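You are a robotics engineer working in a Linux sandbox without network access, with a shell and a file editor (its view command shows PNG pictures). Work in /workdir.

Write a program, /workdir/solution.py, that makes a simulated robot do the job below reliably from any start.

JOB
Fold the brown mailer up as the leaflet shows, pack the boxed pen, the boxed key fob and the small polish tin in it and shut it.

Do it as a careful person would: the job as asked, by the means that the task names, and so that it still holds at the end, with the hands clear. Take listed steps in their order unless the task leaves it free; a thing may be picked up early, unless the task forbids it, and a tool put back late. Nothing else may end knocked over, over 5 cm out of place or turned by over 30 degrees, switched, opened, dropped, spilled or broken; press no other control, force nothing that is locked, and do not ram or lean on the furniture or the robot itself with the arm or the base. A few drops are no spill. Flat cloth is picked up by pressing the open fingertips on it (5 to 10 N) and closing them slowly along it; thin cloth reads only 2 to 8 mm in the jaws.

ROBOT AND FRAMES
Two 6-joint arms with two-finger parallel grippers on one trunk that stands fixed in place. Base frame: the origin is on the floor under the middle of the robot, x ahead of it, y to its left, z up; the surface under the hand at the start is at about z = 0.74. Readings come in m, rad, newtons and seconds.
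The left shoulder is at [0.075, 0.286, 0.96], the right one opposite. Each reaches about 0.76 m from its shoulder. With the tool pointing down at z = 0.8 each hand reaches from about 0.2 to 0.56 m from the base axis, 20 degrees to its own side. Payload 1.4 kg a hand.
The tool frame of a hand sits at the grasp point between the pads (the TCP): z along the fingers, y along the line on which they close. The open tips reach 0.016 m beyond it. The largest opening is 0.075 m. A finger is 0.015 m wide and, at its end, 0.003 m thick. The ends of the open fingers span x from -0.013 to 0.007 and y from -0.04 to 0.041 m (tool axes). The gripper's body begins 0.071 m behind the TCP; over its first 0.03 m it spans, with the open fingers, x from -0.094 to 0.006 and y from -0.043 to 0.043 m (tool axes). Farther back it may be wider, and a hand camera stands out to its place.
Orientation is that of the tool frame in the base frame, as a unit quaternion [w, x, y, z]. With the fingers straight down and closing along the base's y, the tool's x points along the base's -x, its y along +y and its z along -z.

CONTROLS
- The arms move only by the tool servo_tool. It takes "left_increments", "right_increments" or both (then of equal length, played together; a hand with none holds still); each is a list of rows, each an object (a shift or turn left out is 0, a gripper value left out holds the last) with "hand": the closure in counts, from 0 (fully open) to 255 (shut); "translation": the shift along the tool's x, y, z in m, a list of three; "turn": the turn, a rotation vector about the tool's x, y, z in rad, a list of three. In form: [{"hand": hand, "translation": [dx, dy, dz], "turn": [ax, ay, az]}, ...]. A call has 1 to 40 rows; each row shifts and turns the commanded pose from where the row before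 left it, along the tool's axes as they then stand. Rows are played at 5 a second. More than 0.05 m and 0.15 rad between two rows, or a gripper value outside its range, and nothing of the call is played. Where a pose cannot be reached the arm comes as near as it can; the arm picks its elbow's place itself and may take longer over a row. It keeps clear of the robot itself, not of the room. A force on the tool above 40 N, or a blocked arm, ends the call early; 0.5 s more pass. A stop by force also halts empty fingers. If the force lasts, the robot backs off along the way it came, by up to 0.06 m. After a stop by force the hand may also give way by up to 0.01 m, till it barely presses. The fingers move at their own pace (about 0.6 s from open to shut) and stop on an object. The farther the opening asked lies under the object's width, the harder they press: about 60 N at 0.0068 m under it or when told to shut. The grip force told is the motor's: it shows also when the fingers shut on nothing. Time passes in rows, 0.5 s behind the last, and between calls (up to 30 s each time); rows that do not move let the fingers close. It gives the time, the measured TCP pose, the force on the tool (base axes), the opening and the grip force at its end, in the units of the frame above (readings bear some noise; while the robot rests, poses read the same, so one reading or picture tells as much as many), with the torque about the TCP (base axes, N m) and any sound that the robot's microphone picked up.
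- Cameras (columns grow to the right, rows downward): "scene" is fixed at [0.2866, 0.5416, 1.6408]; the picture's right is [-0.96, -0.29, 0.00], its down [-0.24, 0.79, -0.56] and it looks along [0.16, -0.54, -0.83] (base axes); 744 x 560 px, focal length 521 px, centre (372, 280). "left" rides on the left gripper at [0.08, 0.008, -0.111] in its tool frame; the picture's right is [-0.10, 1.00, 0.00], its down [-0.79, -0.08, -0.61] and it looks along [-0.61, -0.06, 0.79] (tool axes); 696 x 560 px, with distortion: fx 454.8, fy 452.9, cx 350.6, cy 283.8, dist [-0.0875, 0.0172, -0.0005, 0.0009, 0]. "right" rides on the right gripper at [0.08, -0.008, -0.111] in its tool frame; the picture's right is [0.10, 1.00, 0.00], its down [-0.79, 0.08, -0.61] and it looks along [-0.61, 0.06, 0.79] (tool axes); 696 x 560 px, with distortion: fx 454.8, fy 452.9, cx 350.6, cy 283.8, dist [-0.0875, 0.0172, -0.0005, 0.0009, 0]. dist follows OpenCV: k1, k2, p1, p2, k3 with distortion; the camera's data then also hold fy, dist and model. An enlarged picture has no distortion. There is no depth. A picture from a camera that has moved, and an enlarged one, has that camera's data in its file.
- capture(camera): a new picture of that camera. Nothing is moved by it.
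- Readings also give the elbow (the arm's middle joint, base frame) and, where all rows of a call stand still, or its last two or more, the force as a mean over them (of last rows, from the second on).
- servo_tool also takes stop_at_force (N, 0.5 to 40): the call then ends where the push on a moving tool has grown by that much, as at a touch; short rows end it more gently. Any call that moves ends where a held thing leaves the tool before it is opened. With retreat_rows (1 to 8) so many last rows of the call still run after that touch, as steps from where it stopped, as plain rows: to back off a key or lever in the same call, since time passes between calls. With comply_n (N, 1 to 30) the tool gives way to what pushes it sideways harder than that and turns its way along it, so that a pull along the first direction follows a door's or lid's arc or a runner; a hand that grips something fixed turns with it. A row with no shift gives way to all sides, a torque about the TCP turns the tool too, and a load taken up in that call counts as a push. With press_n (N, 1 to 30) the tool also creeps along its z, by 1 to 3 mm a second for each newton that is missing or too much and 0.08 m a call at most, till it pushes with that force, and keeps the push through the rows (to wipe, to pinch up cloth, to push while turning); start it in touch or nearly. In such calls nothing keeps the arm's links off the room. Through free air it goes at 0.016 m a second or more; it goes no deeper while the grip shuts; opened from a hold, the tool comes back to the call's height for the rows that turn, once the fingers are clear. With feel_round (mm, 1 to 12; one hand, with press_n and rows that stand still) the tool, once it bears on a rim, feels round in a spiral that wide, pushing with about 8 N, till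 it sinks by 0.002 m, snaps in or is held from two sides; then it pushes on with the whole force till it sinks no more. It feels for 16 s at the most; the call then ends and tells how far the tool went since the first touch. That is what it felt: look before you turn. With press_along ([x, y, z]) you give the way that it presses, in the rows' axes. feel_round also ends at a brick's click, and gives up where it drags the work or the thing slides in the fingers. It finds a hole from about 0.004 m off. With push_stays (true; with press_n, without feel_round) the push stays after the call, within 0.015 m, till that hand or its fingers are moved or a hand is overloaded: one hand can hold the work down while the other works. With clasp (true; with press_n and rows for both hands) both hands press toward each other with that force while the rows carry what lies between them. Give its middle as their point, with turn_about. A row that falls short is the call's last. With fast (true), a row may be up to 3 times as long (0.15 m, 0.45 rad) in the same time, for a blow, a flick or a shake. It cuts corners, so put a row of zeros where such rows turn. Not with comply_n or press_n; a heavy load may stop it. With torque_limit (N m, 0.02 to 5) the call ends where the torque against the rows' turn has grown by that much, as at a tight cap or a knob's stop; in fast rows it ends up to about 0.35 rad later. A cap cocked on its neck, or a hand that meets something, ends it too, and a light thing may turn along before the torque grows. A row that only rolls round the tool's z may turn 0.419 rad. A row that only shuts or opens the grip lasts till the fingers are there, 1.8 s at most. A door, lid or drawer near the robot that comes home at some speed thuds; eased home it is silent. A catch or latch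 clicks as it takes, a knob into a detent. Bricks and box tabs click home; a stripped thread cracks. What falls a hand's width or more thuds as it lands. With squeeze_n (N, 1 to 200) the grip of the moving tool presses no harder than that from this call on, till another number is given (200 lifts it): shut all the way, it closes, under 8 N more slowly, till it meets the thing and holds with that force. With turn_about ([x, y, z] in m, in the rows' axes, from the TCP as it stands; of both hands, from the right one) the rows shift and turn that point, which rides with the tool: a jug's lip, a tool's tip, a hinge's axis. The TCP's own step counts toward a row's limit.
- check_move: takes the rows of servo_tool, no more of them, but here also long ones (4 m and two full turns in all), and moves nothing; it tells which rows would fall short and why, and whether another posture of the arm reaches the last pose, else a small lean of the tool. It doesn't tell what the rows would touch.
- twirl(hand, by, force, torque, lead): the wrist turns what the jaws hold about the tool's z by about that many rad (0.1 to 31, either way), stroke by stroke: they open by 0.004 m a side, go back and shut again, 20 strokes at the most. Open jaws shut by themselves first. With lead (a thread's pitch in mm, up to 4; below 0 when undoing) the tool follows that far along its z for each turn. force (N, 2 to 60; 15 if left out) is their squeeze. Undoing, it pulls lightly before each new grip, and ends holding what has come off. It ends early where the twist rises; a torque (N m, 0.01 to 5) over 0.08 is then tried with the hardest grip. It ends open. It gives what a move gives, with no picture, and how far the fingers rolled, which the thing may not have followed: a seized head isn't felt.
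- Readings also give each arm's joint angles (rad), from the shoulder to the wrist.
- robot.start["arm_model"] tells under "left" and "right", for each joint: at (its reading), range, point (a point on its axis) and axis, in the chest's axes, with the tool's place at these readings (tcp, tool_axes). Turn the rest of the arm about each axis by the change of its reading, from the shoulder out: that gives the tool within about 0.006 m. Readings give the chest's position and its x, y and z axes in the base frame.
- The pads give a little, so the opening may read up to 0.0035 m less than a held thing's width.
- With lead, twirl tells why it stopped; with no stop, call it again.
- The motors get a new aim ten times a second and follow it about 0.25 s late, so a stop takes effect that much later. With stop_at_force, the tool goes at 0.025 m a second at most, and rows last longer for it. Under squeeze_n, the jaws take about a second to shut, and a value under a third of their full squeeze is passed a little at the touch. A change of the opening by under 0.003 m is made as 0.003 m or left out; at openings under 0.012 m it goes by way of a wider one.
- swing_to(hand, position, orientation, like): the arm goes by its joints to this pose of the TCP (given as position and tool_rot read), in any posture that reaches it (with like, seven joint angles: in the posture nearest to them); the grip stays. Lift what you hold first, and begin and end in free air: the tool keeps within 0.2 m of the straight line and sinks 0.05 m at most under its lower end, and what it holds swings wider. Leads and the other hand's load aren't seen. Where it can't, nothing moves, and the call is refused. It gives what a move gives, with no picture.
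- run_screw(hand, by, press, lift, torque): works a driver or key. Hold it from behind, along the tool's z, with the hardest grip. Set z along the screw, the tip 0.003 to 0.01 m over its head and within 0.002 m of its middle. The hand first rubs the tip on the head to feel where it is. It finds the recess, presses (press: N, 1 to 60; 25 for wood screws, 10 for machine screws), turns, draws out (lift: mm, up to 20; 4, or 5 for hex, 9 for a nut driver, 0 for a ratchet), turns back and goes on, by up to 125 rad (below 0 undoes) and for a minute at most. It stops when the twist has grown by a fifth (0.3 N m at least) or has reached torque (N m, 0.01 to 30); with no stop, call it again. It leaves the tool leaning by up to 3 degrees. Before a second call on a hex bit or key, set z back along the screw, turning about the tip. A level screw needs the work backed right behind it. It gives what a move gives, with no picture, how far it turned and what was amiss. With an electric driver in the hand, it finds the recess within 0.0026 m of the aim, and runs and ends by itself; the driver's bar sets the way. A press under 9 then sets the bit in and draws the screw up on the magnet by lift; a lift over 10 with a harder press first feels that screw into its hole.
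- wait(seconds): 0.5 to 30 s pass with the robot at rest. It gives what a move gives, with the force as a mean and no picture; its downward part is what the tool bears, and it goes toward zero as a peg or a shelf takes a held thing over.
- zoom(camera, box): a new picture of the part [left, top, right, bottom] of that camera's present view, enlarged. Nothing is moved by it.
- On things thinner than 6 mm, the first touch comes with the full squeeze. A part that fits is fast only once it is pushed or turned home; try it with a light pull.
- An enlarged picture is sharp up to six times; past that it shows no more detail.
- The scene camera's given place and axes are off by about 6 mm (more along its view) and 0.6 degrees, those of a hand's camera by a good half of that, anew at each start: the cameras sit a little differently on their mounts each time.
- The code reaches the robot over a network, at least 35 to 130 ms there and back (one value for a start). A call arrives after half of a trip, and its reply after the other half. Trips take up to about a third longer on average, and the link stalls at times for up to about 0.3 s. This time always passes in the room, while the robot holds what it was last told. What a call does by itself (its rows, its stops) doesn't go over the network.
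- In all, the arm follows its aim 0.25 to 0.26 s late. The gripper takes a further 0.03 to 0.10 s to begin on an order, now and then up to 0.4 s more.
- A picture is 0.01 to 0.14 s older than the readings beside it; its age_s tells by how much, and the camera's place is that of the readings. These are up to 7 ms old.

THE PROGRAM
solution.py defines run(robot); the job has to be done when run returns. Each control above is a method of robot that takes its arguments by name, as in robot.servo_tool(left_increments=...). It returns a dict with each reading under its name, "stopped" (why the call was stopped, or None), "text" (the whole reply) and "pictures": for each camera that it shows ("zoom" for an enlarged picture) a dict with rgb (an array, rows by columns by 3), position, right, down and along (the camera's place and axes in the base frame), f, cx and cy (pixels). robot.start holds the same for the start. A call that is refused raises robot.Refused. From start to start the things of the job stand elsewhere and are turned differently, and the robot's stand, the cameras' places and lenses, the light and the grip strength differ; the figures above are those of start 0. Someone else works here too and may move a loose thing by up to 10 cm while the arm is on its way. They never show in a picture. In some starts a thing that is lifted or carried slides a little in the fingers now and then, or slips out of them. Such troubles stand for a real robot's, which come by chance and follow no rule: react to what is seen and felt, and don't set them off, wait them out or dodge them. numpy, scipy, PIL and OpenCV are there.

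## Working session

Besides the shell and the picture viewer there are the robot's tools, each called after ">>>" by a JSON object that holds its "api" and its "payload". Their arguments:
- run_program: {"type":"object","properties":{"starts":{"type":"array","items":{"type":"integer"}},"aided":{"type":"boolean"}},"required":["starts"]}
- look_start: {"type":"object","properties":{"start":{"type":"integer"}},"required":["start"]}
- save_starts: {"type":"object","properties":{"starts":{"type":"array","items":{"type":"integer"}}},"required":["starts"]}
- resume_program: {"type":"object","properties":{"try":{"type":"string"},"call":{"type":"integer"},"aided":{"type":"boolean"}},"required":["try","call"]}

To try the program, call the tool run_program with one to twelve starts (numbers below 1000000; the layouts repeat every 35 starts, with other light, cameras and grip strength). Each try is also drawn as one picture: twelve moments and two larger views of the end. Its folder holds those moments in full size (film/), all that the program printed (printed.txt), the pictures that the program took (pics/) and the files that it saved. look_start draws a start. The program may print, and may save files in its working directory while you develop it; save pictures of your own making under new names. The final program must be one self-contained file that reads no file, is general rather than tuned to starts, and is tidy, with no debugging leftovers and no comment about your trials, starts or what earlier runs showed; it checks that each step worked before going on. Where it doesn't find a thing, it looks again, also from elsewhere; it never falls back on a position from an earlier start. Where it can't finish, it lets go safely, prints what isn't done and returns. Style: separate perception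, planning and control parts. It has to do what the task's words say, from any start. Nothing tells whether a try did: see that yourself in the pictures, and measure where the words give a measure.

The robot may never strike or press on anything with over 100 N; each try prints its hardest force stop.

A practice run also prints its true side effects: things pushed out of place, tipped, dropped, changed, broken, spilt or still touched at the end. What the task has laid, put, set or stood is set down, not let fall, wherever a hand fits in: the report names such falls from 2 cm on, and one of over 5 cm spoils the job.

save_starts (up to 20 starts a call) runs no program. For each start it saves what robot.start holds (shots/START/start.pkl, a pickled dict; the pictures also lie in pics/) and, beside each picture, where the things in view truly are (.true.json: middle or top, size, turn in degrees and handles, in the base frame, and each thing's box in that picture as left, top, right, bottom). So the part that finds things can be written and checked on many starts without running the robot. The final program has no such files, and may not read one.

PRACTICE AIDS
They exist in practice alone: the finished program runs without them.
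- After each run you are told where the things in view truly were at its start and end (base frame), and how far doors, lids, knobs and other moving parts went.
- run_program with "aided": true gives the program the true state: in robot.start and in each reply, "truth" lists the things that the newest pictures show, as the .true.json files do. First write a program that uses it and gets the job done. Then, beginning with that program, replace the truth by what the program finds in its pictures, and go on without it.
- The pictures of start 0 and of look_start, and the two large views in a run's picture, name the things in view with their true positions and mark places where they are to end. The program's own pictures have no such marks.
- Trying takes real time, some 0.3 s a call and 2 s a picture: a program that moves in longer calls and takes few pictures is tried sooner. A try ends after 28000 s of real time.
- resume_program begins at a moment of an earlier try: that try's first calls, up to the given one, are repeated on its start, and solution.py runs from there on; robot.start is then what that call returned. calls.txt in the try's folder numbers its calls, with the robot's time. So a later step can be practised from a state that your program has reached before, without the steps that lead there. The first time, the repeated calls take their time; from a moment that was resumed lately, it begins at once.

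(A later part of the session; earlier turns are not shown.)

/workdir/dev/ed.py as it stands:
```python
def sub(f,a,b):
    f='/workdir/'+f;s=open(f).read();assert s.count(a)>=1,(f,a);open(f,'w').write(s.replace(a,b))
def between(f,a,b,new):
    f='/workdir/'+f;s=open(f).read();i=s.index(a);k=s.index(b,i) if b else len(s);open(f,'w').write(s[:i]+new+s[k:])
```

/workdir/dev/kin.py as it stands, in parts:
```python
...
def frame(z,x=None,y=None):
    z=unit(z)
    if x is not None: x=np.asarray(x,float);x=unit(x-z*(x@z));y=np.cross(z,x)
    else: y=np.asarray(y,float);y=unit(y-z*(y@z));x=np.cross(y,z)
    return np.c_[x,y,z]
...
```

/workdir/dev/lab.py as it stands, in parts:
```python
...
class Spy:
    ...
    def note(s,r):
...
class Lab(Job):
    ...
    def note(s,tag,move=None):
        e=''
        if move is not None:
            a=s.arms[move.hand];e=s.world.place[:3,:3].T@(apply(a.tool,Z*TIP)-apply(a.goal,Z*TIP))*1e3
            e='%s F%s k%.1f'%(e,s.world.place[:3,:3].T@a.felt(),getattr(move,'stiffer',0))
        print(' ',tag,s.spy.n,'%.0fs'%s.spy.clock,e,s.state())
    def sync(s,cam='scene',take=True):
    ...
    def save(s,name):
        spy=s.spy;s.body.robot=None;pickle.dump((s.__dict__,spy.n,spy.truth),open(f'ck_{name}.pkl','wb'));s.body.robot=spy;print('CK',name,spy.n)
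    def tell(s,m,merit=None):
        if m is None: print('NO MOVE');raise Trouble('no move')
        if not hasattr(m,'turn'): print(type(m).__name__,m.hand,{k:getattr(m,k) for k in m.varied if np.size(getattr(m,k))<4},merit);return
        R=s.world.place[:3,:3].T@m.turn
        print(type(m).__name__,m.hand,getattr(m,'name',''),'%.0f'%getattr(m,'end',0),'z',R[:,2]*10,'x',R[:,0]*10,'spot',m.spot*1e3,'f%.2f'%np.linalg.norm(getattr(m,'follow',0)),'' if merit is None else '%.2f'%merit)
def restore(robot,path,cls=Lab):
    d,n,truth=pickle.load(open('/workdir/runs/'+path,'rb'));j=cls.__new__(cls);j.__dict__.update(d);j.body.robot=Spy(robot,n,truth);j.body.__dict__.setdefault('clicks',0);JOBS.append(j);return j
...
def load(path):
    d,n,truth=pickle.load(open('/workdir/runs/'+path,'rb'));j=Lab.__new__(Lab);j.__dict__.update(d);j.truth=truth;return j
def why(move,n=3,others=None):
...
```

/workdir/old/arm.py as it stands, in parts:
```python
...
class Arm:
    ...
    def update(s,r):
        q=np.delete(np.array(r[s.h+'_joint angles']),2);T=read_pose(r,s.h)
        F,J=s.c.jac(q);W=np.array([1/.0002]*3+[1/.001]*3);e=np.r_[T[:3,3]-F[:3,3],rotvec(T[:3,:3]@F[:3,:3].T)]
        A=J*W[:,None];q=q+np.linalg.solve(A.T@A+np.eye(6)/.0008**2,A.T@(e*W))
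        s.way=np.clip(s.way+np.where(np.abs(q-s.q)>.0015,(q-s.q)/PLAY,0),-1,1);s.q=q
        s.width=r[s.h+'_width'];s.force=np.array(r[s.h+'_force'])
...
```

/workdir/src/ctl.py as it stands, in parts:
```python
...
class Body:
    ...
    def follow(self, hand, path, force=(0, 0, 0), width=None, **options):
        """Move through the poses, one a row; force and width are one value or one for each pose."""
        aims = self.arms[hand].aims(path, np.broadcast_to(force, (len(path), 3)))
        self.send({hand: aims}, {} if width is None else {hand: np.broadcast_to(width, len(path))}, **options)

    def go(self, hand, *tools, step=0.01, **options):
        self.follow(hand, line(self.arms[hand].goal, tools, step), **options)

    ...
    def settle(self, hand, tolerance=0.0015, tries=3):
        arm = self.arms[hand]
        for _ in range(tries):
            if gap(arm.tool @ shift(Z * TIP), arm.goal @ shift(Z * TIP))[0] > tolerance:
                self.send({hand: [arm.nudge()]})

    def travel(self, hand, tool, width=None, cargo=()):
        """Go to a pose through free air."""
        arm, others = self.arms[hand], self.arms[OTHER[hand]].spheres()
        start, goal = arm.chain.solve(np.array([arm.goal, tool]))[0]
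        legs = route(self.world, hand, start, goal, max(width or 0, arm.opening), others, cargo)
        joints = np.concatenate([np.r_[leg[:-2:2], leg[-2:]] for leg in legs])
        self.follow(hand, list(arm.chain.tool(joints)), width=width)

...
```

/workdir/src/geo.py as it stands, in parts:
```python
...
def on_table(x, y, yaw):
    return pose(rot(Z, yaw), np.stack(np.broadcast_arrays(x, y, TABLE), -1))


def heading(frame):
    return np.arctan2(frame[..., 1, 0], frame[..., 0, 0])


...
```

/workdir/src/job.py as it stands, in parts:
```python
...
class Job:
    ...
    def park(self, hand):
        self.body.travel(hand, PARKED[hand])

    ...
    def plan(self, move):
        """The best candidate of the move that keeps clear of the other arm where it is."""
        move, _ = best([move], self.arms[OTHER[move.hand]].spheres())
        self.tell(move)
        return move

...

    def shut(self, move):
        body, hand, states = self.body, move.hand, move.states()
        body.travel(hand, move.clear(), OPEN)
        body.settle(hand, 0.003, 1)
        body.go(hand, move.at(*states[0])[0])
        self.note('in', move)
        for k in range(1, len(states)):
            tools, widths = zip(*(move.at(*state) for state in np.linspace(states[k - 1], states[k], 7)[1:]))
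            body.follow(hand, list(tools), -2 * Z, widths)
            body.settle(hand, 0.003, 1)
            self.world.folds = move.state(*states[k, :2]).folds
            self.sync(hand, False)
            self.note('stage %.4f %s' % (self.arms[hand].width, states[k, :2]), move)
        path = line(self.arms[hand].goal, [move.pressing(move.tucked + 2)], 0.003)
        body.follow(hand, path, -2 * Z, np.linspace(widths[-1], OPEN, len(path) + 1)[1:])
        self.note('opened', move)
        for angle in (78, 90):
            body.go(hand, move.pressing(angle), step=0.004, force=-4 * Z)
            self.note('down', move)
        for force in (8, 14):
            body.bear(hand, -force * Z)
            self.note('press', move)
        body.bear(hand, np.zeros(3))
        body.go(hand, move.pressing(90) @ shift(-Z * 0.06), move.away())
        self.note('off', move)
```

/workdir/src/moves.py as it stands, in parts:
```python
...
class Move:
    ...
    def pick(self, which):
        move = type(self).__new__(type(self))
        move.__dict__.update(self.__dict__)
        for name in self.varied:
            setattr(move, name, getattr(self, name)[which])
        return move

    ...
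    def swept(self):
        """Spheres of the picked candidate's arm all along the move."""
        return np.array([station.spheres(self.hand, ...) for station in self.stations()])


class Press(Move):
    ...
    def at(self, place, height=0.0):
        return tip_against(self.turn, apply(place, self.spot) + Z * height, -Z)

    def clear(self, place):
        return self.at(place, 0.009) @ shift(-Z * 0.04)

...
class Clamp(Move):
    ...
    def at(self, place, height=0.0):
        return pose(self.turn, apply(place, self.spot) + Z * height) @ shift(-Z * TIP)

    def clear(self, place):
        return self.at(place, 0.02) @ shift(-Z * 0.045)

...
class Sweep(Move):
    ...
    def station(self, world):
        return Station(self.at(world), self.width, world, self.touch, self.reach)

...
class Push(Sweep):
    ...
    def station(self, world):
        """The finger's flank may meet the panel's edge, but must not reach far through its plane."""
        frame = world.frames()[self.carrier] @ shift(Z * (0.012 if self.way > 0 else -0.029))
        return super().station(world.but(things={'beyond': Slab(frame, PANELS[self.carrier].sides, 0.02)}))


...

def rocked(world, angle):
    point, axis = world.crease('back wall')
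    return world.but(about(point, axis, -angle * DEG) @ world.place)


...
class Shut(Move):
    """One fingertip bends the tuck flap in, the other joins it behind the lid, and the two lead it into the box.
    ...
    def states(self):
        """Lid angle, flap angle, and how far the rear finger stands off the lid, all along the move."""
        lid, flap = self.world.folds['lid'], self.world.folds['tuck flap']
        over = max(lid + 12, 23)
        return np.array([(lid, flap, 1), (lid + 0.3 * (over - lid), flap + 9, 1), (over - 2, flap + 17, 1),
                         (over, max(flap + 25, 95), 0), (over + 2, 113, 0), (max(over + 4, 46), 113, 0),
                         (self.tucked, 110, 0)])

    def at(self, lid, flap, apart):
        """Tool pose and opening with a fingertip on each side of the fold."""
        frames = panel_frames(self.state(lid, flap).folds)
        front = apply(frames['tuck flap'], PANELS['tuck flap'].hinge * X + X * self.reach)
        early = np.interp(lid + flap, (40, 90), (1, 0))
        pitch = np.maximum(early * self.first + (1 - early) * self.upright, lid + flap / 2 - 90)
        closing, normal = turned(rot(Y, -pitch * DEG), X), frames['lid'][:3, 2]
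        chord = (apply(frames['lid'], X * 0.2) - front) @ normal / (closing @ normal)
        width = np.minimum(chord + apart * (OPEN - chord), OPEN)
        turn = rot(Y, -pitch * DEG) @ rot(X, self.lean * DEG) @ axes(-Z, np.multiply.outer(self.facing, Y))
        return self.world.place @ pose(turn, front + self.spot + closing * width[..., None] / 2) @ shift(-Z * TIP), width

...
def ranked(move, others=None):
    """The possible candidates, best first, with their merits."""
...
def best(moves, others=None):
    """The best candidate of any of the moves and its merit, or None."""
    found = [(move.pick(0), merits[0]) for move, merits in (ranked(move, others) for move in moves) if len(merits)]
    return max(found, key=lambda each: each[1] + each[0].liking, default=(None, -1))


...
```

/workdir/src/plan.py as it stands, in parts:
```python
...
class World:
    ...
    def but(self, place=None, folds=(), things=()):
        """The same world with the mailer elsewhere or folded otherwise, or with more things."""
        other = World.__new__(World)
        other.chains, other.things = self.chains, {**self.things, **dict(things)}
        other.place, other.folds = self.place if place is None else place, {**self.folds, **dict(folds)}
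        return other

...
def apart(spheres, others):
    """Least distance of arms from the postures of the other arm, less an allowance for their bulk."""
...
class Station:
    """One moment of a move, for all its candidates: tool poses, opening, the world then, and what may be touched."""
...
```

```bash
cd /workdir; cat dev/lab.py dev/vis.py dev/dry.py dev/layouts.py last.sh
```

```text
import sys,pickle,traceback,functools,time
sys.path.insert(0,'/workdir/src');sys.path.insert(0,'/workdir/dev')
from job import *
np.set_printoptions(precision=1,suppress=True,linewidth=220)
SHORT={n:''.join(w[0] for w in n.split()).upper()+('g' if 'wing' in n else '') for n in PANELS}
NAMES={'pen':'boxed pen','fob':'boxed key fob','tin':'small polish tin'}
JOBS=[];MID={n:np.r_[(p.outline.max(0)+p.outline.min(0))/2,CARD/2] for n,p in PANELS.items()}
class Spy:
    "counts calls and keeps the truth"
    def __init__(s,robot,n=0,truth=None):
        s.robot=robot;s.n=n;s.truth=truth or {};s.start=robot.start;s.Refused=robot.Refused;s.note(robot.start)
    def note(s,r):
        s.clock=r.get('clock',s.__dict__.get('clock',0));s.fresh=set()
        for t in r.get('truth') or []: k=t['name'].replace('brown mailer ','');s.truth[k]=t;s.fresh.add(k)
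        hid=[n for n in PANELS if n not in s.fresh and n!='floor' and s.fresh&set(carried(n))]
        if hid and 'brown mailer' in s.fresh:
            m=s.truth['brown mailer'];P=pose(rot(Z,(m['yaw']+90)*DEG),np.array(m['centre'])-[0,0,CARD/2]);F={n:s.truth.get(n,{}).get('now',0) for n in PANELS}
            def f(x):
                fr=panel_frames({**F,**dict(zip(hid,x))})
                return np.r_[np.ravel([apply(P@fr[n],MID[n])-s.truth[n]['centre'] for n in s.fresh&PANELS.keys()])*1e3,(x-[F[n] for n in hid])*.01]
            for n,a in zip(hid,least_squares(f,[F[n]+1. for n in hid]).x): s.truth.setdefault(n,{})['now']=a
    def __getattr__(s,name):
        def f(**kw):
            s.n+=1;r=getattr(s.robot,name)(**kw);s.note(r);s.last=r
            for ln in str(r.get('text','')).split('\n'):
                if any(k in ln.lower() for k in ('sound','click','heard','microphone','thud')): print('   SOUND',s.n,ln[:200],'|',r.get('heard'))
            for k,v in r.items():
                if v and ('out of reach' in k or k=='stopped'): print('   !!',s.n,k,str(v)[:300])
            return r
        return f
class Lab(Job):
    @property
    def spy(s): return s.body.robot
    def tplace(s):
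        t=s.spy.truth['brown mailer'];return on_table(*t['centre'][:2],(t['yaw']+90)*DEG)
    def state(s):
        t=s.spy.truth;m=t['brown mailer']
        return '(%.3f %.3f %.3f y%d t%d) '%(*m['centre'],m['yaw']+90,m['tilt'])+' '.join('%s%s%.0f'%(SHORT[n],'=' if n in s.spy.fresh else '~',t[n]['now']) for n in PANELS if n in t and abs(t[n]['now'])>1.5)
    def note(s,tag,move=None):
        e=''
        if move is not None:
            a=s.arms[move.hand];e=s.world.place[:3,:3].T@(apply(a.tool,Z*TIP)-apply(a.goal,Z*TIP))*1e3
            e='%s F%s k%.1f'%(e,s.world.place[:3,:3].T@a.felt(),getattr(move,'stiffer',0))
        print(' ',tag,s.spy.n,'%.0fs'%s.spy.clock,e,s.state())
    def sync(s,cam='scene',take=True):
        if cam: s.body.look(cam)
        if cam!='scene': s.body.look('scene')
        if not take: return
        t=s.spy.truth
        for n in PANELS:
            if n in t: s.world.folds[n]=t[n]['now']
        P=s.tplace();D=inv(s.world.place)@P@s.fix
        if np.abs(D[:2,3]).max()>.0015 or abs(heading(D))>1.1*DEG: s.world.place=P@s.fix
        if 'order board' in t:
            b=t['order board'];s.world.things['board']=Slab.block(on_table(*b['centre'][:2],b['yaw']*DEG),*BOARD)
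        for k,n in NAMES.items():
            if n in s.spy.fresh: s.world.things[k]=Slab.item(k,pose(rot(Z,t[n]['yaw']*DEG),np.array(t[n]['centre'])-[0,0,.008]))
    def items(s):
        t=s.spy.truth
        for k,n in NAMES.items(): print('    ',k,apply(inv(s.tplace()),t[n]['centre'])*1e3,(t[n]['yaw']-heading(s.tplace())/DEG).round(),t[n].get('tilt'),n in s.spy.fresh)
    def begin(s):
        JOBS.append(s)
        v=View(s.spy.start['pictures']['scene']);s.world.place=M=find_blank(v)[0]
        s.world.things['leaflet']=backdrop(s.world)
        for h in HANDS: s.park(h)
        s.world.place=s.tplace();s.fix=np.eye(4)
        Pc=apply(inv(v.T)@M,[.09,0,0]);c=v.px(Pc);r=v.f[0]*.28/Pc[2]
        v=s.body.zoom('scene',np.clip([c[0]-r*1.33,c[1]-r,c[0]+r*1.33,c[1]+r],0,[v.w,v.h,v.w,v.h]))
        s.sync()
        for h in HANDS: s.calibrate(h)
        s.sync();print(s.spy.truth.keys()-PANELS.keys())
    def save(s,name):
        spy=s.spy;s.body.robot=None;pickle.dump((s.__dict__,spy.n,spy.truth),open(f'ck_{name}.pkl','wb'));s.body.robot=spy;print('CK',name,spy.n)
    def tell(s,m,merit=None):
        if m is None: print('NO MOVE');raise Trouble('no move')
        if not hasattr(m,'turn'): print(type(m).__name__,m.hand,{k:getattr(m,k) for k in m.varied if np.size(getattr(m,k))<4},merit);return
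        R=s.world.place[:3,:3].T@m.turn
        print(type(m).__name__,m.hand,getattr(m,'name',''),'%.0f'%getattr(m,'end',0),'z',R[:,2]*10,'x',R[:,0]*10,'spot',m.spot*1e3,'f%.2f'%np.linalg.norm(getattr(m,'follow',0)),'' if merit is None else '%.2f'%merit)
def restore(robot,path,cls=Lab):
    d,n,truth=pickle.load(open('/workdir/runs/'+path,'rb'));j=cls.__new__(cls);j.__dict__.update(d);j.body.robot=Spy(robot,n,truth);j.body.__dict__.setdefault('clicks',0);JOBS.append(j);return j
def quiet(f):
    @functools.wraps(f)
    def g(robot):
        out=sys.stdout;sys.stdout=open('log.txt','w',buffering=1);t=time.time()
        try: f(robot)
        except Exception as e:
            for j in JOBS[-1:]: j.save('fail')
            print(''.join(traceback.format_exception(e)[-4:])[-900:]);out.write('EXC '+repr(e)[:200]+'\n')
        finally: print('real %.0f'%(time.time()-t));sys.stdout=out
    return g
def load(path):
    d,n,truth=pickle.load(open('/workdir/runs/'+path,'rb'));j=Lab.__new__(Lab);j.__dict__.update(d);j.truth=truth;return j
def why(move,n=3,others=None):
    "the limiting item of the best candidates"
    h=move.hand;st=move.stations();ch=st[0].world.chains[h];sol=[ch.solve(s.tools) for s in st];mg=np.min([m for q,m in sol],0)
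    me=rate(h,st,others);print('cands',len(mg),'reachable',(mg>.05).sum(),'ok',(me>GOOD_ENOUGH).sum())
    for k in np.argsort(-np.where(mg>.05,2+me,mg))[:n]:
        items=[]
        for i,s in enumerate(st):
            sp=s.spheres(h,k);touch,reach=s.contact+((),.02)[len(s.contact):]
            D={name:sl.distance(sp)-RADII for name,sl in s.world.slabs().items()};D['table']=sp[:,2]-TABLE-RADII;D['stand']=STAND.distance(sp)-RADII+(DEPTHS<-.5)
            for name,d in D.items():
                if name in touch: d=np.where(DEPTHS>TIP-reach,d+1,d)
                items.append((d.min(),i,name,DEPTHS[d.argmin()]))
        R=st[-1].world.place[:3,:3].T@st[0].tools[k][:3,:3];w=min(items)
        print('  merit %.2f margin %.2f z'%(me[k],mg[k]),R[:,2]*10,'x',R[:,0]*10,'%.4f st%d %s depth %.3f'%w)
import numpy as np,cv2
from kin import *
from model import *
FLAT_P,FLAT_N=flat_edges()
class View:
    def __init__(s,pic):
        s.T=pose(np.linalg.svd(np.c_[pic['right'],pic['down'],pic['along']])[0]@np.linalg.svd(np.c_[pic['right'],pic['down'],pic['along']])[2],pic['position'])
        s.f=np.array([pic['f'],pic.get('fy',pic['f'])]);s.c=np.array([pic['cx'],pic['cy']])-.5
        rgb=np.ascontiguousarray(pic['rgb'])
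        s.valid=np.ones(rgb.shape[:2],np.uint8)
        if pic.get('dist') is not None and np.any(pic['dist']):
            K=np.array([[s.f[0],0,s.c[0]],[0,s.f[1],s.c[1]],[0,0,1]])
            rgb=cv2.undistort(rgb,K,np.asarray(pic['dist'],float))
        s.rgb=rgb;s.h,s.w=rgb.shape[:2]
        x=cv2.GaussianBlur(rgb.astype(np.float32),(0,0),.8);s.x=x
        s.F=x[...,0]-x[...,2]
        g=cv2.GaussianBlur(x,(0,0),1.2)
        dark=((g.max(2)<110)&(g[...,0]-g[...,2]<.16*g.max(2)+4)).astype(np.uint8)
        s.dark=cv2.morphologyEx(dark,cv2.MORPH_OPEN,np.ones((9,9),np.uint8))
        s.hidden=cv2.dilate(s.dark,np.ones((11,11),np.uint8))
        s.hidden[:3]=s.hidden[-3:]=1;s.hidden[:,:3]=s.hidden[:,-3:]=1
    def px(s,Pc): return Pc[...,:2]/np.maximum(Pc[...,2:],1e-3)*s.f+s.c
    def at(s,img,p,border=0):
        p=np.asarray(p,np.float32);sh=p.shape[:-1]
        if p.ndim==2: p=p[None]
        o=cv2.remap(img,p[...,0].copy(),p[...,1].copy(),cv2.INTER_LINEAR,borderMode=cv2.BORDER_CONSTANT,borderValue=border)
        return o.reshape(sh+img.shape[2:])
def small(x): return pose(rot(x[3:6]),x[:3])
def fit_flat(v,C,coarse=True,ranges=(14,9,6,4,3,3),sig=(.012,.08)):
    """C: camera pose in the blank's frame; returns the refined pose, information, rms, count"""
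    C0=C.copy()
    if coarse:
        Fb=cv2.GaussianBlur(np.where(v.dark>0,0,v.F).astype(np.float32),(0,0),4);ok=1-cv2.dilate(v.dark,np.ones((21,21),np.uint8))
        gx=np.clip(cv2.Sobel(Fb,cv2.CV_32F,1,0)/8,-5,5)*ok;gy=np.clip(cv2.Sobel(Fb,cv2.CV_32F,0,1)/8,-5,5)*ok
        best=(-1e9,C)
        sh=np.arange(-72,73,4);S=np.stack(np.meshgrid(sh,sh),-1).reshape(-1,1,2)
        for roll in np.radians([-6,-4,-2,0,2,4,6]):
            Cr=C0@pose(rz(roll));Pc=app(inv(Cr),FLAT_P);p=v.px(Pc);n=v.px(app(inv(Cr),FLAT_P+FLAT_N*1e-3))-p
            k=(Pc[:,2]>.03)&(p[:,0]>-40)&(p[:,0]<v.w+40)&(p[:,1]>-40)&(p[:,1]<v.h+40)
            p=p[k];n=n[k]/np.linalg.norm(n[k],axis=1)[:,None]
            sc=-(v.at(gx,p+S)*n[:,0]+v.at(gy,p+S)*n[:,1]).sum(1);i=sc.argmax()
            if sc[i]>best[0]: best=(sc[i],Cr@pose(rot([S[i,0,1]/v.f[1],-S[i,0,0]/v.f[0],0])))
        C=best[1]
    W0=np.diag([1/sig[0]**2]*3+[1/sig[1]**2]*3)
    tang=np.c_[-FLAT_N[:,1],FLAT_N[:,0],FLAT_N[:,2]]
    for rg in ranges:
        Pc=app(inv(C),FLAT_P);p=v.px(Pc);t=v.px(app(inv(C),FLAT_P+tang*1e-3))-p
        n=np.c_[t[:,1],-t[:,0]];n/=np.linalg.norm(n,axis=1)[:,None]+1e-9
        n*=np.sign(((v.px(app(inv(C),FLAT_P+FLAT_N*1e-3))-p)*n).sum(1))[:,None]
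        k=(Pc[:,2]>.03)&(v.at(v.hidden,p,1)==0)
        if k.sum()<12: return C,np.zeros((6,6)),9,0,0
        Pc=Pc[k];p=p[k];n=n[k]
        d=np.arange(-rg-1,rg+1.01,.5);q=p[:,None]+d[None,:,None]*n[:,None]
        f=v.at(v.F,q);g=(f[:,:-4]-f[:,4:])*(v.at(v.hidden,q,1)[:,2:-2]==0);d=d[2:-2]
        i=np.clip((g*np.exp(-.5*(d/(rg*1.2))**2)).argmax(1),1,len(d)-2);r=np.arange(len(i))
        a,b,c=g[r,i-1],g[r,i],g[r,i+1];off=d[i]+.5*np.clip(.5*(a-c)/np.minimum(a-2*b+c,-1e-6),-1,1)
        good=b>8
        z=Pc[:,2];J3=np.c_[n[:,0]*v.f[0]/z,n[:,1]*v.f[1]/z,-(n[:,0]*v.f[0]*Pc[:,0]+n[:,1]*v.f[1]*Pc[:,1])/z**2]
        J=np.c_[-J3,np.cross(J3,Pc)]
        D=inv(C0)@C;x0=np.r_[D[:3,3],rotvec(D[:3,:3])];x=np.zeros(6)
        for it in range(6):
            e=off-J@x;w=good/(1+(e/max(rg/4,.7))**2)**2/max(rg/3,1)**2/2
            Hh=J.T@(J*w[:,None]);x=np.linalg.solve(Hh+W0,J.T@(w*off)-W0@x0)
        C=C@small(x)
    e=off-J@x;inl=good&(np.abs(e)<1.5)
    return C,Hh,float(np.sqrt(np.mean(e[inl]**2))) if inl.any() else 9,int(inl.sum()),inl.mean()
def draw_flat(v,C):
    im=v.rgb.copy();Pc=app(inv(C),FLAT_P)
    for p in v.px(Pc[Pc[:,2]>.02]): cv2.circle(im,tuple(int(round(a*8)) for a in np.clip(p,-9e3,9e3)),10,(0,255,255),-1,cv2.LINE_AA,3)
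    return im
def mount(h):
    g=1 if h=='left' else -1
    z=unit([-.6092,-.0595*g,.7908]);x=unit([-.0975*g,.9952,0])
    return pose(frame(z,x=x),[.0805,.0078*g,-.111])
APEX=np.array([.0068,.0388,.0145])
def find_tips(views,h):
    """pixel places of the two open fingertips"""
    v=views[0];g=np.mean([w.x.max(2) for w in views],0);out=[]
    for s in(-1,1):
        p=v.px(app(inv(mount(h)),APEX*[1,s,1])).round().astype(int)
        roi=g[p[1]-40:p[1]+110,p[0]-70:p[0]+70]
        body=np.median(roi[120:145,70+s*30-5:70+s*30+5]);bg=np.median(roi[:12])
        if bg<body*1.4: return None
        m=(roi<(body+bg)/2).astype(np.uint8);m=cv2.morphologyEx(m,cv2.MORPH_OPEN,np.ones((3,3),np.uint8))
        n,lab=cv2.connectedComponents(m);k=lab[135,70+s*30]
        if k==0: return None
        m=lab==k;top=np.nonzero(m.any(1))[0][0]
        if top<3: return None
        x0=int(np.nonzero(m[top:top+3])[1].mean())
        if not 12<x0<128: return None
        sub=roi[top-3:top+6,x0-11:x0+12];bg=np.median(roi[max(top-7,0):top-2,x0-11:x0+12]);body=roi[top+5:top+9,x0-3:x0+4].min()
        a=np.clip((bg-sub)/(bg-body)*1.3-.15,0,1);wd=a.sum(1)
        cum=np.r_[0,np.cumsum(wd)];y=np.interp(12,cum,np.arange(len(cum)))-.5-2.3
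        if not 25<cum[-1]<90: return None
        r=int(round(y+2));x=(a[max(r-1,0):r+2].sum(0)*np.arange(23)).sum()/a[max(r-1,0):r+2].sum()
        out.append([p[0]-70+x0-11+x,p[1]-40+top-3+y])
    return np.array(out)
def fit_mount(v,tips,h):
    X=mount(h);P=APEX*[[1,-1,1],[1,1,1]];sg=np.r_[[.003]*3,[.005]*3];x=np.zeros(6)
    f=lambda x:(v.px(app(inv(X@small(x*sg)),P))-tips).ravel()/.5
    for _ in range(3):
        e=f(x);J=np.array([(f(x+1e-3*d)-e)/1e-3 for d in np.eye(6)]).T
        x=x-np.linalg.solve(J.T@J+np.eye(6),J.T@e+x)
    return X@small(x*sg)
def plane_pose(x,y,yaw): return pose(rz(yaw),[x,y,TABLE])
def find_blank(v,C=None):
    """search the table top for the flat blank; returns its pose"""
    C=v.T if C is None else C
    s=.005;X,Y=np.meshgrid(np.arange(-.15,1.05,s),np.arange(-.55,.95,s),indexing='ij')
    p=v.px(app(inv(C),np.stack([X,Y,0*X+TABLE+TH],-1)))
    x=v.at(cv2.GaussianBlur(v.x,(0,0),1.),p);c=(x[...,0]-x[...,2])/(x.sum(2)+30)
    ok=(x.sum(2)>120)
    n=150;best=(-1e9,)
    gx=np.clip(cv2.Sobel(c,cv2.CV_32F,0,1),-.2,.2);gy=np.clip(cv2.Sobel(c,cv2.CV_32F,1,0),-.2,.2)
    ok=cv2.erode(ok.astype(np.uint8),np.ones((3,3)));gx=cv2.GaussianBlur(gx*ok,(0,0),1);gy=cv2.GaussianBlur(gy*ok,(0,0),1)
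    for a in np.radians(np.arange(-90,91,2.)):
        R=rz(a);P=np.round(FLAT_P@R.T/s).astype(int)+n//2;N=FLAT_N@R.T
        tx=np.zeros((n,n),np.float32);ty=tx.copy();np.add.at(tx,(P[:,0],P[:,1]),-N[:,0]);np.add.at(ty,(P[:,0],P[:,1]),-N[:,1])
        sc=cv2.matchTemplate(gx,tx,cv2.TM_CCORR)+cv2.matchTemplate(gy,ty,cv2.TM_CCORR);i,j=np.unravel_index(sc.argmax(),sc.shape)
        if sc[i,j]>best[0]: best=(sc[i,j],plane_pose(X[i+n//2,0],Y[0,j+n//2],a))
    return best[1],best[0]
"runs solution.run against an ideal robot, to catch errors before a real try"
import sys,os,numpy as np,pickle;sys.path.insert(0,'/workdir');sys.path.insert(0,'/workdir/dev')
os.makedirs('/tmp/dry',exist_ok=True);os.chdir('/tmp/dry')
import lab;from lab import *
class R:
    start={};Refused=KeyError
def send(s,aims,widths=(),**o):
    s.robot.n+=1;s.robot.clock+=.5+.2*len(next(iter(aims.values())))
    for h in aims:
        a=s.arms[h]
        if h in dict(widths): a.opening=a.width=dict(widths)[h][-1]
        m=min(a.chain.solve(a.goal)[1],1)
        if m<0: print('UNREACH',h,m)
def send2(s,*a,**k):
    send(s,*a,**k);s.clicks+=1
Body.send=send2;Arm.tool=property(lambda s:s.goal);Body.look=lambda s,c:None;Body.zoom=lambda s,c,b:None;Body.call=lambda s,*a,**k:{};Body.drive=lambda s,*a,**k:{}
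Lab.sync=(lambda f:lambda s,*a,**k:None if 'pen' in s.world.things or 'fob' in s.world.things or not hasattr(s,'fix') else (setattr(s.spy,'fresh',set(NAMES.values())),f(s)))(Lab.sync);Lab.note=lambda s,*a,**k:None
import solution;solution.run(R());print(open('log.txt').read()[-int(sys.argv[1]) if len(sys.argv)>1 else -2500:])
import sys,json,glob;sys.path.insert(0,'/workdir/dev')
from lab import *
def layout(n):
    t={}
    for f in glob.glob(f'/workdir/shots/{n}/pics/*.true.json'):
        d=json.load(open(f));d=d if isinstance(d,list) else d.get('things',d)
        for e in d: t[e['name']]=e
    return t
NAMES={'pen':'boxed pen','fob':'boxed key fob','tin':'small polish tin'}
def true_things(t):
    T={k:Slab.item(k,pose(rot(Z,t[n]['yaw']*DEG),np.array(t[n]['centre'])-[0,0,.008])) for k,n in NAMES.items() if n in t}
    return T
def layout_world(n):
    t=layout(n);m=t['brown mailer'];w=World();w.place=on_table(*m['centre'][:2],(m['yaw']+90)*DEG);w.things=true_things(t)
    ref=layout(17);R=true_things(ref);b=ref['order board'];D=w.things['pen'].frame@inv(R['pen'].frame)
    w.things['board']=Slab.block(D@on_table(*b['centre'][:2],b['yaw']*DEG),*BOARD)
    if 'tin' not in w.things: w.things['tin']=Slab.item('tin',D@R['tin'].frame)
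    w.things['leaflet']=backdrop(w);return w
if __name__=='__main__':
  for n in range(23):
    t=layout(n);m=t['brown mailer'];b=t.get('order board')
    w=World();w.place=on_table(*m['centre'][:2],(m['yaw']+90)*DEG)
    s='%2d m %.2f %.2f %3d far %.2f'%(n,*m['centre'][:2],m['yaw']+90,outline_of(w)[:,0].max())
    if b:
        C=apply(on_table(*b['centre'][:2],b['yaw']*DEG),[(x,y,0) for x in(-.065,.065) for y in(-.125,.125)]);k=C[:,1].argmax()
        s+='  board %.2f %.2f %4d  x %.2f..%.2f  leftmost %.2f %.2f'%(*b['centre'][:2],b['yaw'],C[:,0].min(),C[:,0].max(),*C[k,:2])
    print(s)
#!/bin/bash
d=$(ls -d /workdir/runs/* | tail -1); echo $d; cat $d/log.txt
```

```bash
cd /workdir; ./last.sh | sed -E 's/ (L|R)(FE|BE|OW|WT|IW)[=~][0-9]+//g' | cut -c1-170; ls runs/083_start17/pics
```

```text
/workdir/runs/083_start17
Shut left {'lean': np.float64(-37.5), 'facing': np.int64(1), 'first': np.int64(20), 'upright': np.int64(-10), 'spot': array([0., 0., 0.]), 'liking': np.float64(0.1475)} N
  in 710 1185s [ 0.1  6.2 -0.9] F[ 1.6 -1.1 -3.4] k0.0 (0.454 0.146 0.741 y6 t0) FW~90 BW=90 L=-21 TF=55 LLWg=96 RLWg=98
  stage 0.0747 [-8.5 61.8] 714 1188s [-2.3  4.4 -2.1] F[ 0.  -2.  -3.4] k0.0 (0.454 0.146 0.741 y6 t0) FW=90 BW=91 L=-6 TF=62 LLWg=96 RLWg=98
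  stage 0.0749 [21.  69.8] 718 1191s [-3.9  4.7 -5.6] F[-0.8 -1.7 -4.1] k0.0 (0.454 0.146 0.741 y6 t0) FW=90 BW=91 L=25 TF=68 LLWg=96 RLWg=98
  stage 0.0625 [23. 95.] 722 1194s [-4.7  4.  -1.4] F[ 0.7 -3.2 -6.9] k0.0 (0.454 0.146 0.741 y6 t0) FW=90 BW=91 L=26 TF=92 LLWg=96 RLWg=98
  stage 0.0590 [ 25. 113.] 726 1198s [-11.1   4.2   0.3] F[ 1.2 -2.2 -6.8] k0.0 (0.454 0.146 0.741 y6 t0) FW=90 BW=91 L=32 TF=103 LLWg=96 RLWg=98
  stage 0.0592 [ 46. 113.] 730 1200s [-7.8  3.4 -3.4] F[ 2.5 -1.9 -5.2] k0.0 (0.461 0.146 0.741 y6 t0) FW=90 BW=91 L=54 TF=100 LLWg=96 RLWg=98
  stage 0.0601 [ 64. 110.] 734 1204s [-6.2  3.5 -4.4] F[ 3.9 -2.6 -6.2] k0.0 (0.466 0.146 0.741 y6 t0) FW=90 BW=91 L=72 TF=90 LLWg=96 RLWg=98
  opened 735 1205s [-3.   5.2 -3.5] F[ 2.9 -2.7 -6.4] k0.0 (0.470 0.147 0.741 y6 t0) FW=90 BW=91 L=73 TF=77 LLWg=96 RLWg=98
  down 736 1206s [-3.8  8.2 -1.7] F[  4.9  -4.8 -11.4] k0.0 (0.470 0.147 0.741 y6 t0) FW=90 BW=91 L=82 TF=63 LLWg=96 RLWg=98
  down 737 1208s [7.2 3.5 8.9] F[  4.4  -4.6 -12.2] k0.0 (0.472 0.146 0.741 y6 t0) FW=90 BW=90 L=83 TF=73 LLWg=96 RLWg=98
  press 738 1209s [7.8 2.7 8.8] F[  2.8  -3.3 -14.5] k0.0 (0.472 0.146 0.741 y6 t0) FW=90 BW=90 L=83 TF=73 LLWg=96 RLWg=98
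  press 739 1210s [8.4 2.6 7.9] F[  1.1  -2.1 -18.6] k0.0 (0.472 0.146 0.741 y6 t0) FW=91 BW=90 L=83 TF=73 LLWg=96 RLWg=99
  off 741 1215s [2.5 3.  1.3] F[ 0.8 -1.3 -2.5] k0.0 (0.471 0.148 0.741 y6 t0) FW=91 BW=91 L=51 TF=58 LLWg=96 RLWg=98
CK shut 741
  look 743 1215s  (0.471 0.148 0.741 y6 t0) FW=91 BW=91 L=51 TF=58 LLWg=96 RLWg=98
real 57
773_scene.json
773_scene.png
775_left.json
775_left.png
776_scene.json
776_scene.png
782_left.json
782_left.png
783_scene.json
783_scene.png
786_left.json
786_left.png
787_scene.json
787_scene.png
790_left.json
790_left.png
791_scene.json
791_scene.png
794_left.json
794_left.png
795_scene.json
795_scene.png
798_left.json
798_left.png
799_scene.json
799_scene.png
802_left.json
802_left.png
803_scene.json
803_scene.png
811_left.json
811_left.png
812_scene.json
812_scene.png
```

View /workdir/runs/083_start17/film.png

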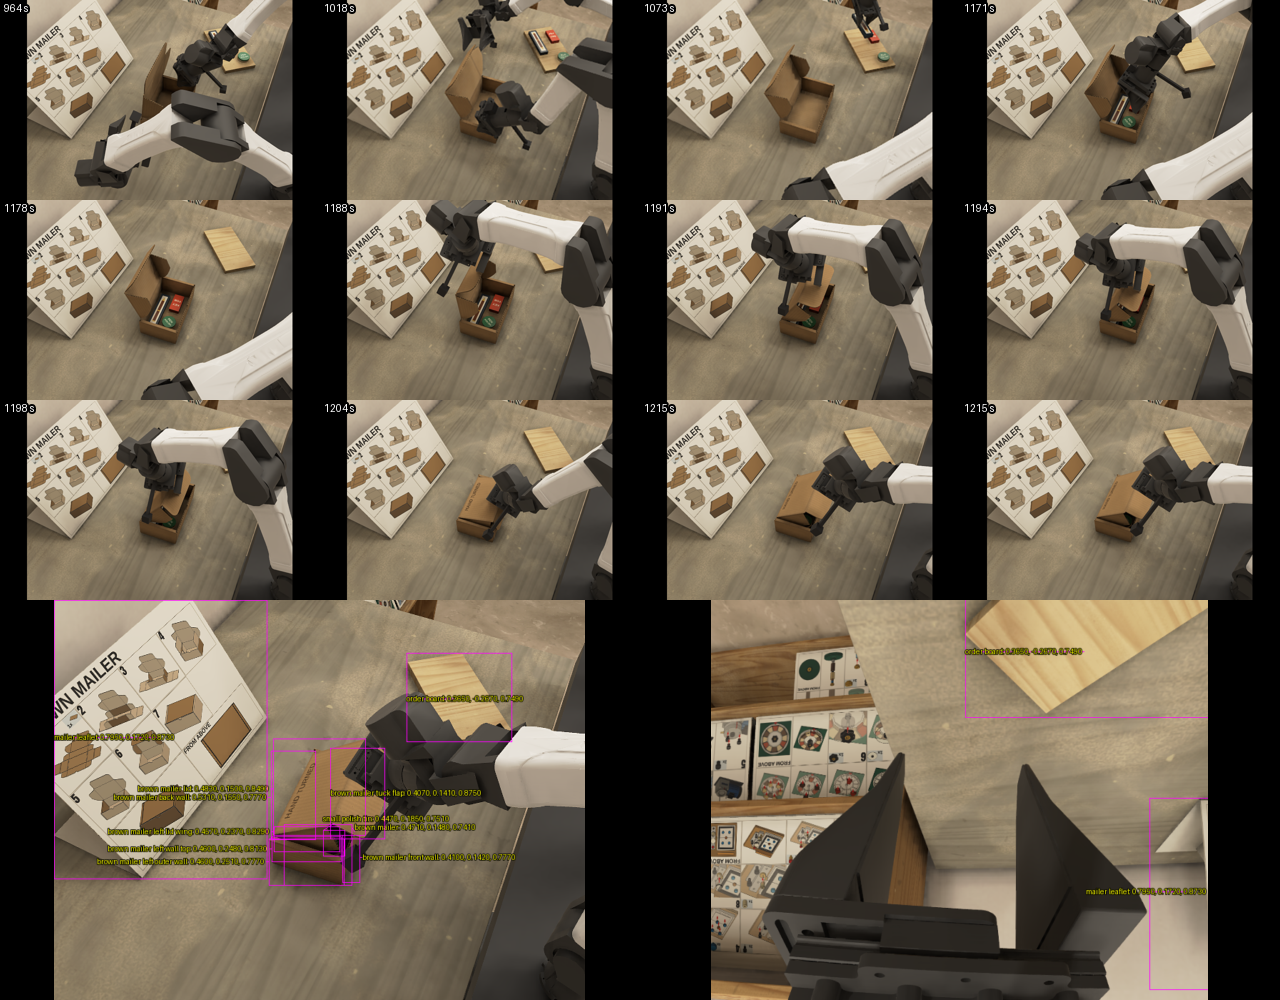

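```bash
cd /workdir; python3 - <<'E'
import sys;sys.path.insert(0,'dev')
from ed import sub
sub('src/moves.py','''def rocked(world, angle):''','''class Backstop(Push):
    """The shut fingertips stand behind the back wall, so that the mailer cannot slide while it is shut."""
    refinements = 0.15, 0.08

    def __init__(self, hand, world):
        spots = [(x, y * SIGN[hand]) for y in (0, 0.025, 0.05) for x in (0.09, 0.11)]
        super().__init__(hand, world, 'back wall', 'back wall', world.folds['back wall'] + 0.1, spots)
        self.liking = self.liking - np.any(self.follow, axis=1)

    def stations(self):
        return [self.station(self.world), Station(self.clear(self.world), 0, self.world)]


def rocked(world, angle):''')
sub('src/moves.py','''(over + 2, 113, 0), (max(over + 4, 46), 113, 0),
                         (self.tucked, 110, 0)])''','''(over + 2, 113, 0), (max(over + 4, 44), 115, 0),
                         (54, 114, 0), (self.tucked, 111, 0)])''')
sub('src/moves.py','''PANELS['tuck flap'].hinge * X + X * self.reach)''','''PANELS['tuck flap'].hinge * X + X * np.interp(lid, (54, 64), (self.reach, 0.042)))''')
sub('src/job.py','''    def shut(self, move):
        body, hand, states = self.body, move.hand, move.states()
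''','''    def back_up(self, move):
        self.body.travel(move.hand, move.clear(move.world), 0)
        self.body.go(move.hand, move.at(move.world, 0.012))
        self.body.settle(move.hand, 0.002, 2)
        self.body.go(move.hand, move.at(move.world, -0.002), step=0.003)
        self.note('backed', move)

    def shut(self, move):
        body, hand, states = self.body, move.hand, move.states()
''')
sub('src/job.py','''            body.follow(hand, list(tools), -2 * Z, widths)
            body.settle(hand, 0.003, 1)
''','''            body.follow(hand, list(tools), -2 * Z + 1.5 * (k > 2) * self.world.place[:3, 0], widths)
            body.settle(hand, 0.003, 3 if k > 3 else 1)
''')
E
cat > solution.py <<'E'
import sys; sys.path.insert(0,'/workdir/dev')
from lab import *
@quiet
def run(robot):
    j=restore(robot,'082_start17/ck_tin.pkl');w=j.world;b=j.body
    j.park('right');j.sync('left');w.folds.update({'front wall':89,'back wall':89,'lid':-22})
    m=j.plan(Shut('left',w.but()))
    s,q=best([Backstop('right',w.but())],m.swept());j.tell(s,q);j.back_up(s);j.save('backed')
    j.shut(m);j.save('shut');j.sync('left');j.note('look')
E
time python3 dev/dry.py
```

```text
EXC Trouble('no move')
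Shut left {'lean': np.float64(-37.5), 'facing': np.int64(1), 'first': np.int64(20), 'upright': np.int64(-10), 'spot': array([0., 0., 0.]), 'liking': np.float64(0.1475)} None
NO MOVE
CK fail 705
  File "/workdir/dev/lab.py", line 85, in g
    try: f(robot)
         ~^^^^^^^
  File "/workdir/solution.py", line 8, in run
    s,q=best([Backstop('right',w.but())],m.swept());j.tell(s,q);j.back_up(s);j.save('backed')
                                                    ~~~~~~^^^^^
  File "/workdir/dev/lab.py", line 75, in tell
    if m is None: print('NO MOVE');raise Trouble('no move')
                                   ^^^^^^^^^^^^^^^^^^^^^^^^
geo.Trouble: no move

real 3

real	0m3.554s
user	0m2.653s
sys	0m1.686s
```

```bash
cd /workdir; cat > /tmp/t.py <<'E'
import sys; sys.path.insert(0,'/workdir/dev')
from lab import *
j=load('082_start17/ck_tin.pkl');w=j.world;w.folds.update({'front wall':89,'back wall':89,'lid':-22})
print(w.place[:2,3]*100,heading(w.place)/DEG, w.things['leaflet'].frame[:3,3]*100)
m,_=best([Shut('left',w.but())])
B=Backstop('right',w.but());why(B,4);why(B,4,m.swept())
mv,me=ranked(B);print(len(me));
for k in range(0,len(me),max(1,len(me)//8)):
    o=mv.pick(k);j.tell(o,me[k]);print(apart(o.swept()[:1],m.swept()), [round(float(apart(o.swept()[:1],s)[0]),3) for s in m.swept()])
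E
python3 /tmp/t.py
```

```text
[45.4 14.6] 6.0 [85.4  0.  80.6]
cands 17760 reachable 2844 ok 0
  merit -0.38 margin 0.20 z [ 3.5  4.8 -8.1] x [ 5.8 -7.9 -2.2] -0.0057 st0 right lid wing depth -0.111
  merit -0.38 margin 0.20 z [ 3.5  4.8 -8.1] x [ 5.8 -7.9 -2.2] -0.0057 st0 right lid wing depth -0.111
  merit -0.38 margin 0.20 z [ 3.5  4.8 -8.1] x [ 5.8 -7.9 -2.2] -0.0057 st0 right lid wing depth -0.111
  merit -0.38 margin 0.20 z [ 3.4  4.8 -8.1] x [ 5.8 -7.9 -2.2] -0.0057 st0 right lid wing depth -0.111
cands 17760 reachable 2844 ok 0
  merit -0.46 margin 0.27 z [ 1.8  9.3 -3.1] x [-9.4  0.6 -3.4] -0.0070 st0 back wall depth -0.036
  merit -0.46 margin 0.27 z [ 1.8  9.3 -3.1] x [-9.4  0.6 -3.4] -0.0070 st0 back wall depth -0.036
  merit -0.46 margin 0.27 z [ 1.8  9.3 -3.1] x [-9.4  0.6 -3.4] -0.0070 st0 back wall depth -0.036
  merit -0.46 margin 0.27 z [ 1.8  9.3 -3.1] x [-9.4  0.6 -3.4] -0.0070 st0 back wall depth -0.036
0
```

```bash
cd /workdir; python3 - <<'E'
import sys;sys.path.insert(0,'dev')
from ed import sub
sub('src/moves.py',"for y in (0, 0.025, 0.05) for x in (0.09, 0.11)]","for y in (0.03, 0.05, 0.07, 0.085) for x in (0.075, 0.095)]")
E
cat > /tmp/t.py <<'E'
import sys; sys.path.insert(0,'/workdir/dev')
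from lab import *
j=load('082_start17/ck_tin.pkl');w0=j.world;w0.folds.update({'front wall':89,'back wall':89,'lid':-22})
for k in list(ITEMS)+['board']: w0.things.pop(k)
for x,y,a in [(.454,.146,6),(.42,.15,0),(.42,.15,20),(.42,.15,-20),(.42,.15,35),(.39,.15,20),(.42,.10,10),(.42,.20,20)]:
  w=w0.but(on_table(x,y,a*DEG));j.world=w;print(x,y,a)
  for h in HANDS:
    m,q=best([Shut(h,w.but())])
    if m is None: print('  no shut',h);continue
    s,r=best([Backstop(OTHER[h],w.but())],m.swept());print('  shut',h,'%.2f'%q,m.lean,m.first,m.upright,end=' ')
    if s: j.tell(s,r)
    else: print('no stop')
E
time python3 /tmp/t.py
```

```text
0.454 0.146 6
  shut left 0.80 -37.5 20 -10 no stop
  no shut right
0.42 0.15 0
  shut left 0.88 -30.0 20 -10 Backstop right back wall 89 z [-1.5  9.5 -2.9] x [-9.9 -1.3  0.8] spot [ 95. -50.   0.] f0.63 0.38
  no shut right
0.42 0.15 20
  shut left 0.92 -22.5 20 -10 no stop
  no shut right
0.42 0.15 -20
  shut left 0.45 -7.5 20 -10 Backstop right back wall 89 z [-2.8  7.6 -5.9] x [-9.6 -2.   2. ] spot [ 75. -30.   0.] f0.00 0.67
  shut right 0.50 45.0 20 -10 no stop
0.42 0.15 35
  shut left 0.91 -15.0 20 -10 no stop
  no shut right
0.39 0.15 20
  shut left 0.94 -15.0 20 -10 no stop
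  no shut right
0.42 0.1 10
  shut left 0.91 -30.0 20 -10 no stop
  no shut right
0.42 0.2 20
  shut left 0.90 -15.0 20 -10 no stop
  no shut right
real	0m16.882s
user	0m17.711s
sys	0m5.753s
```

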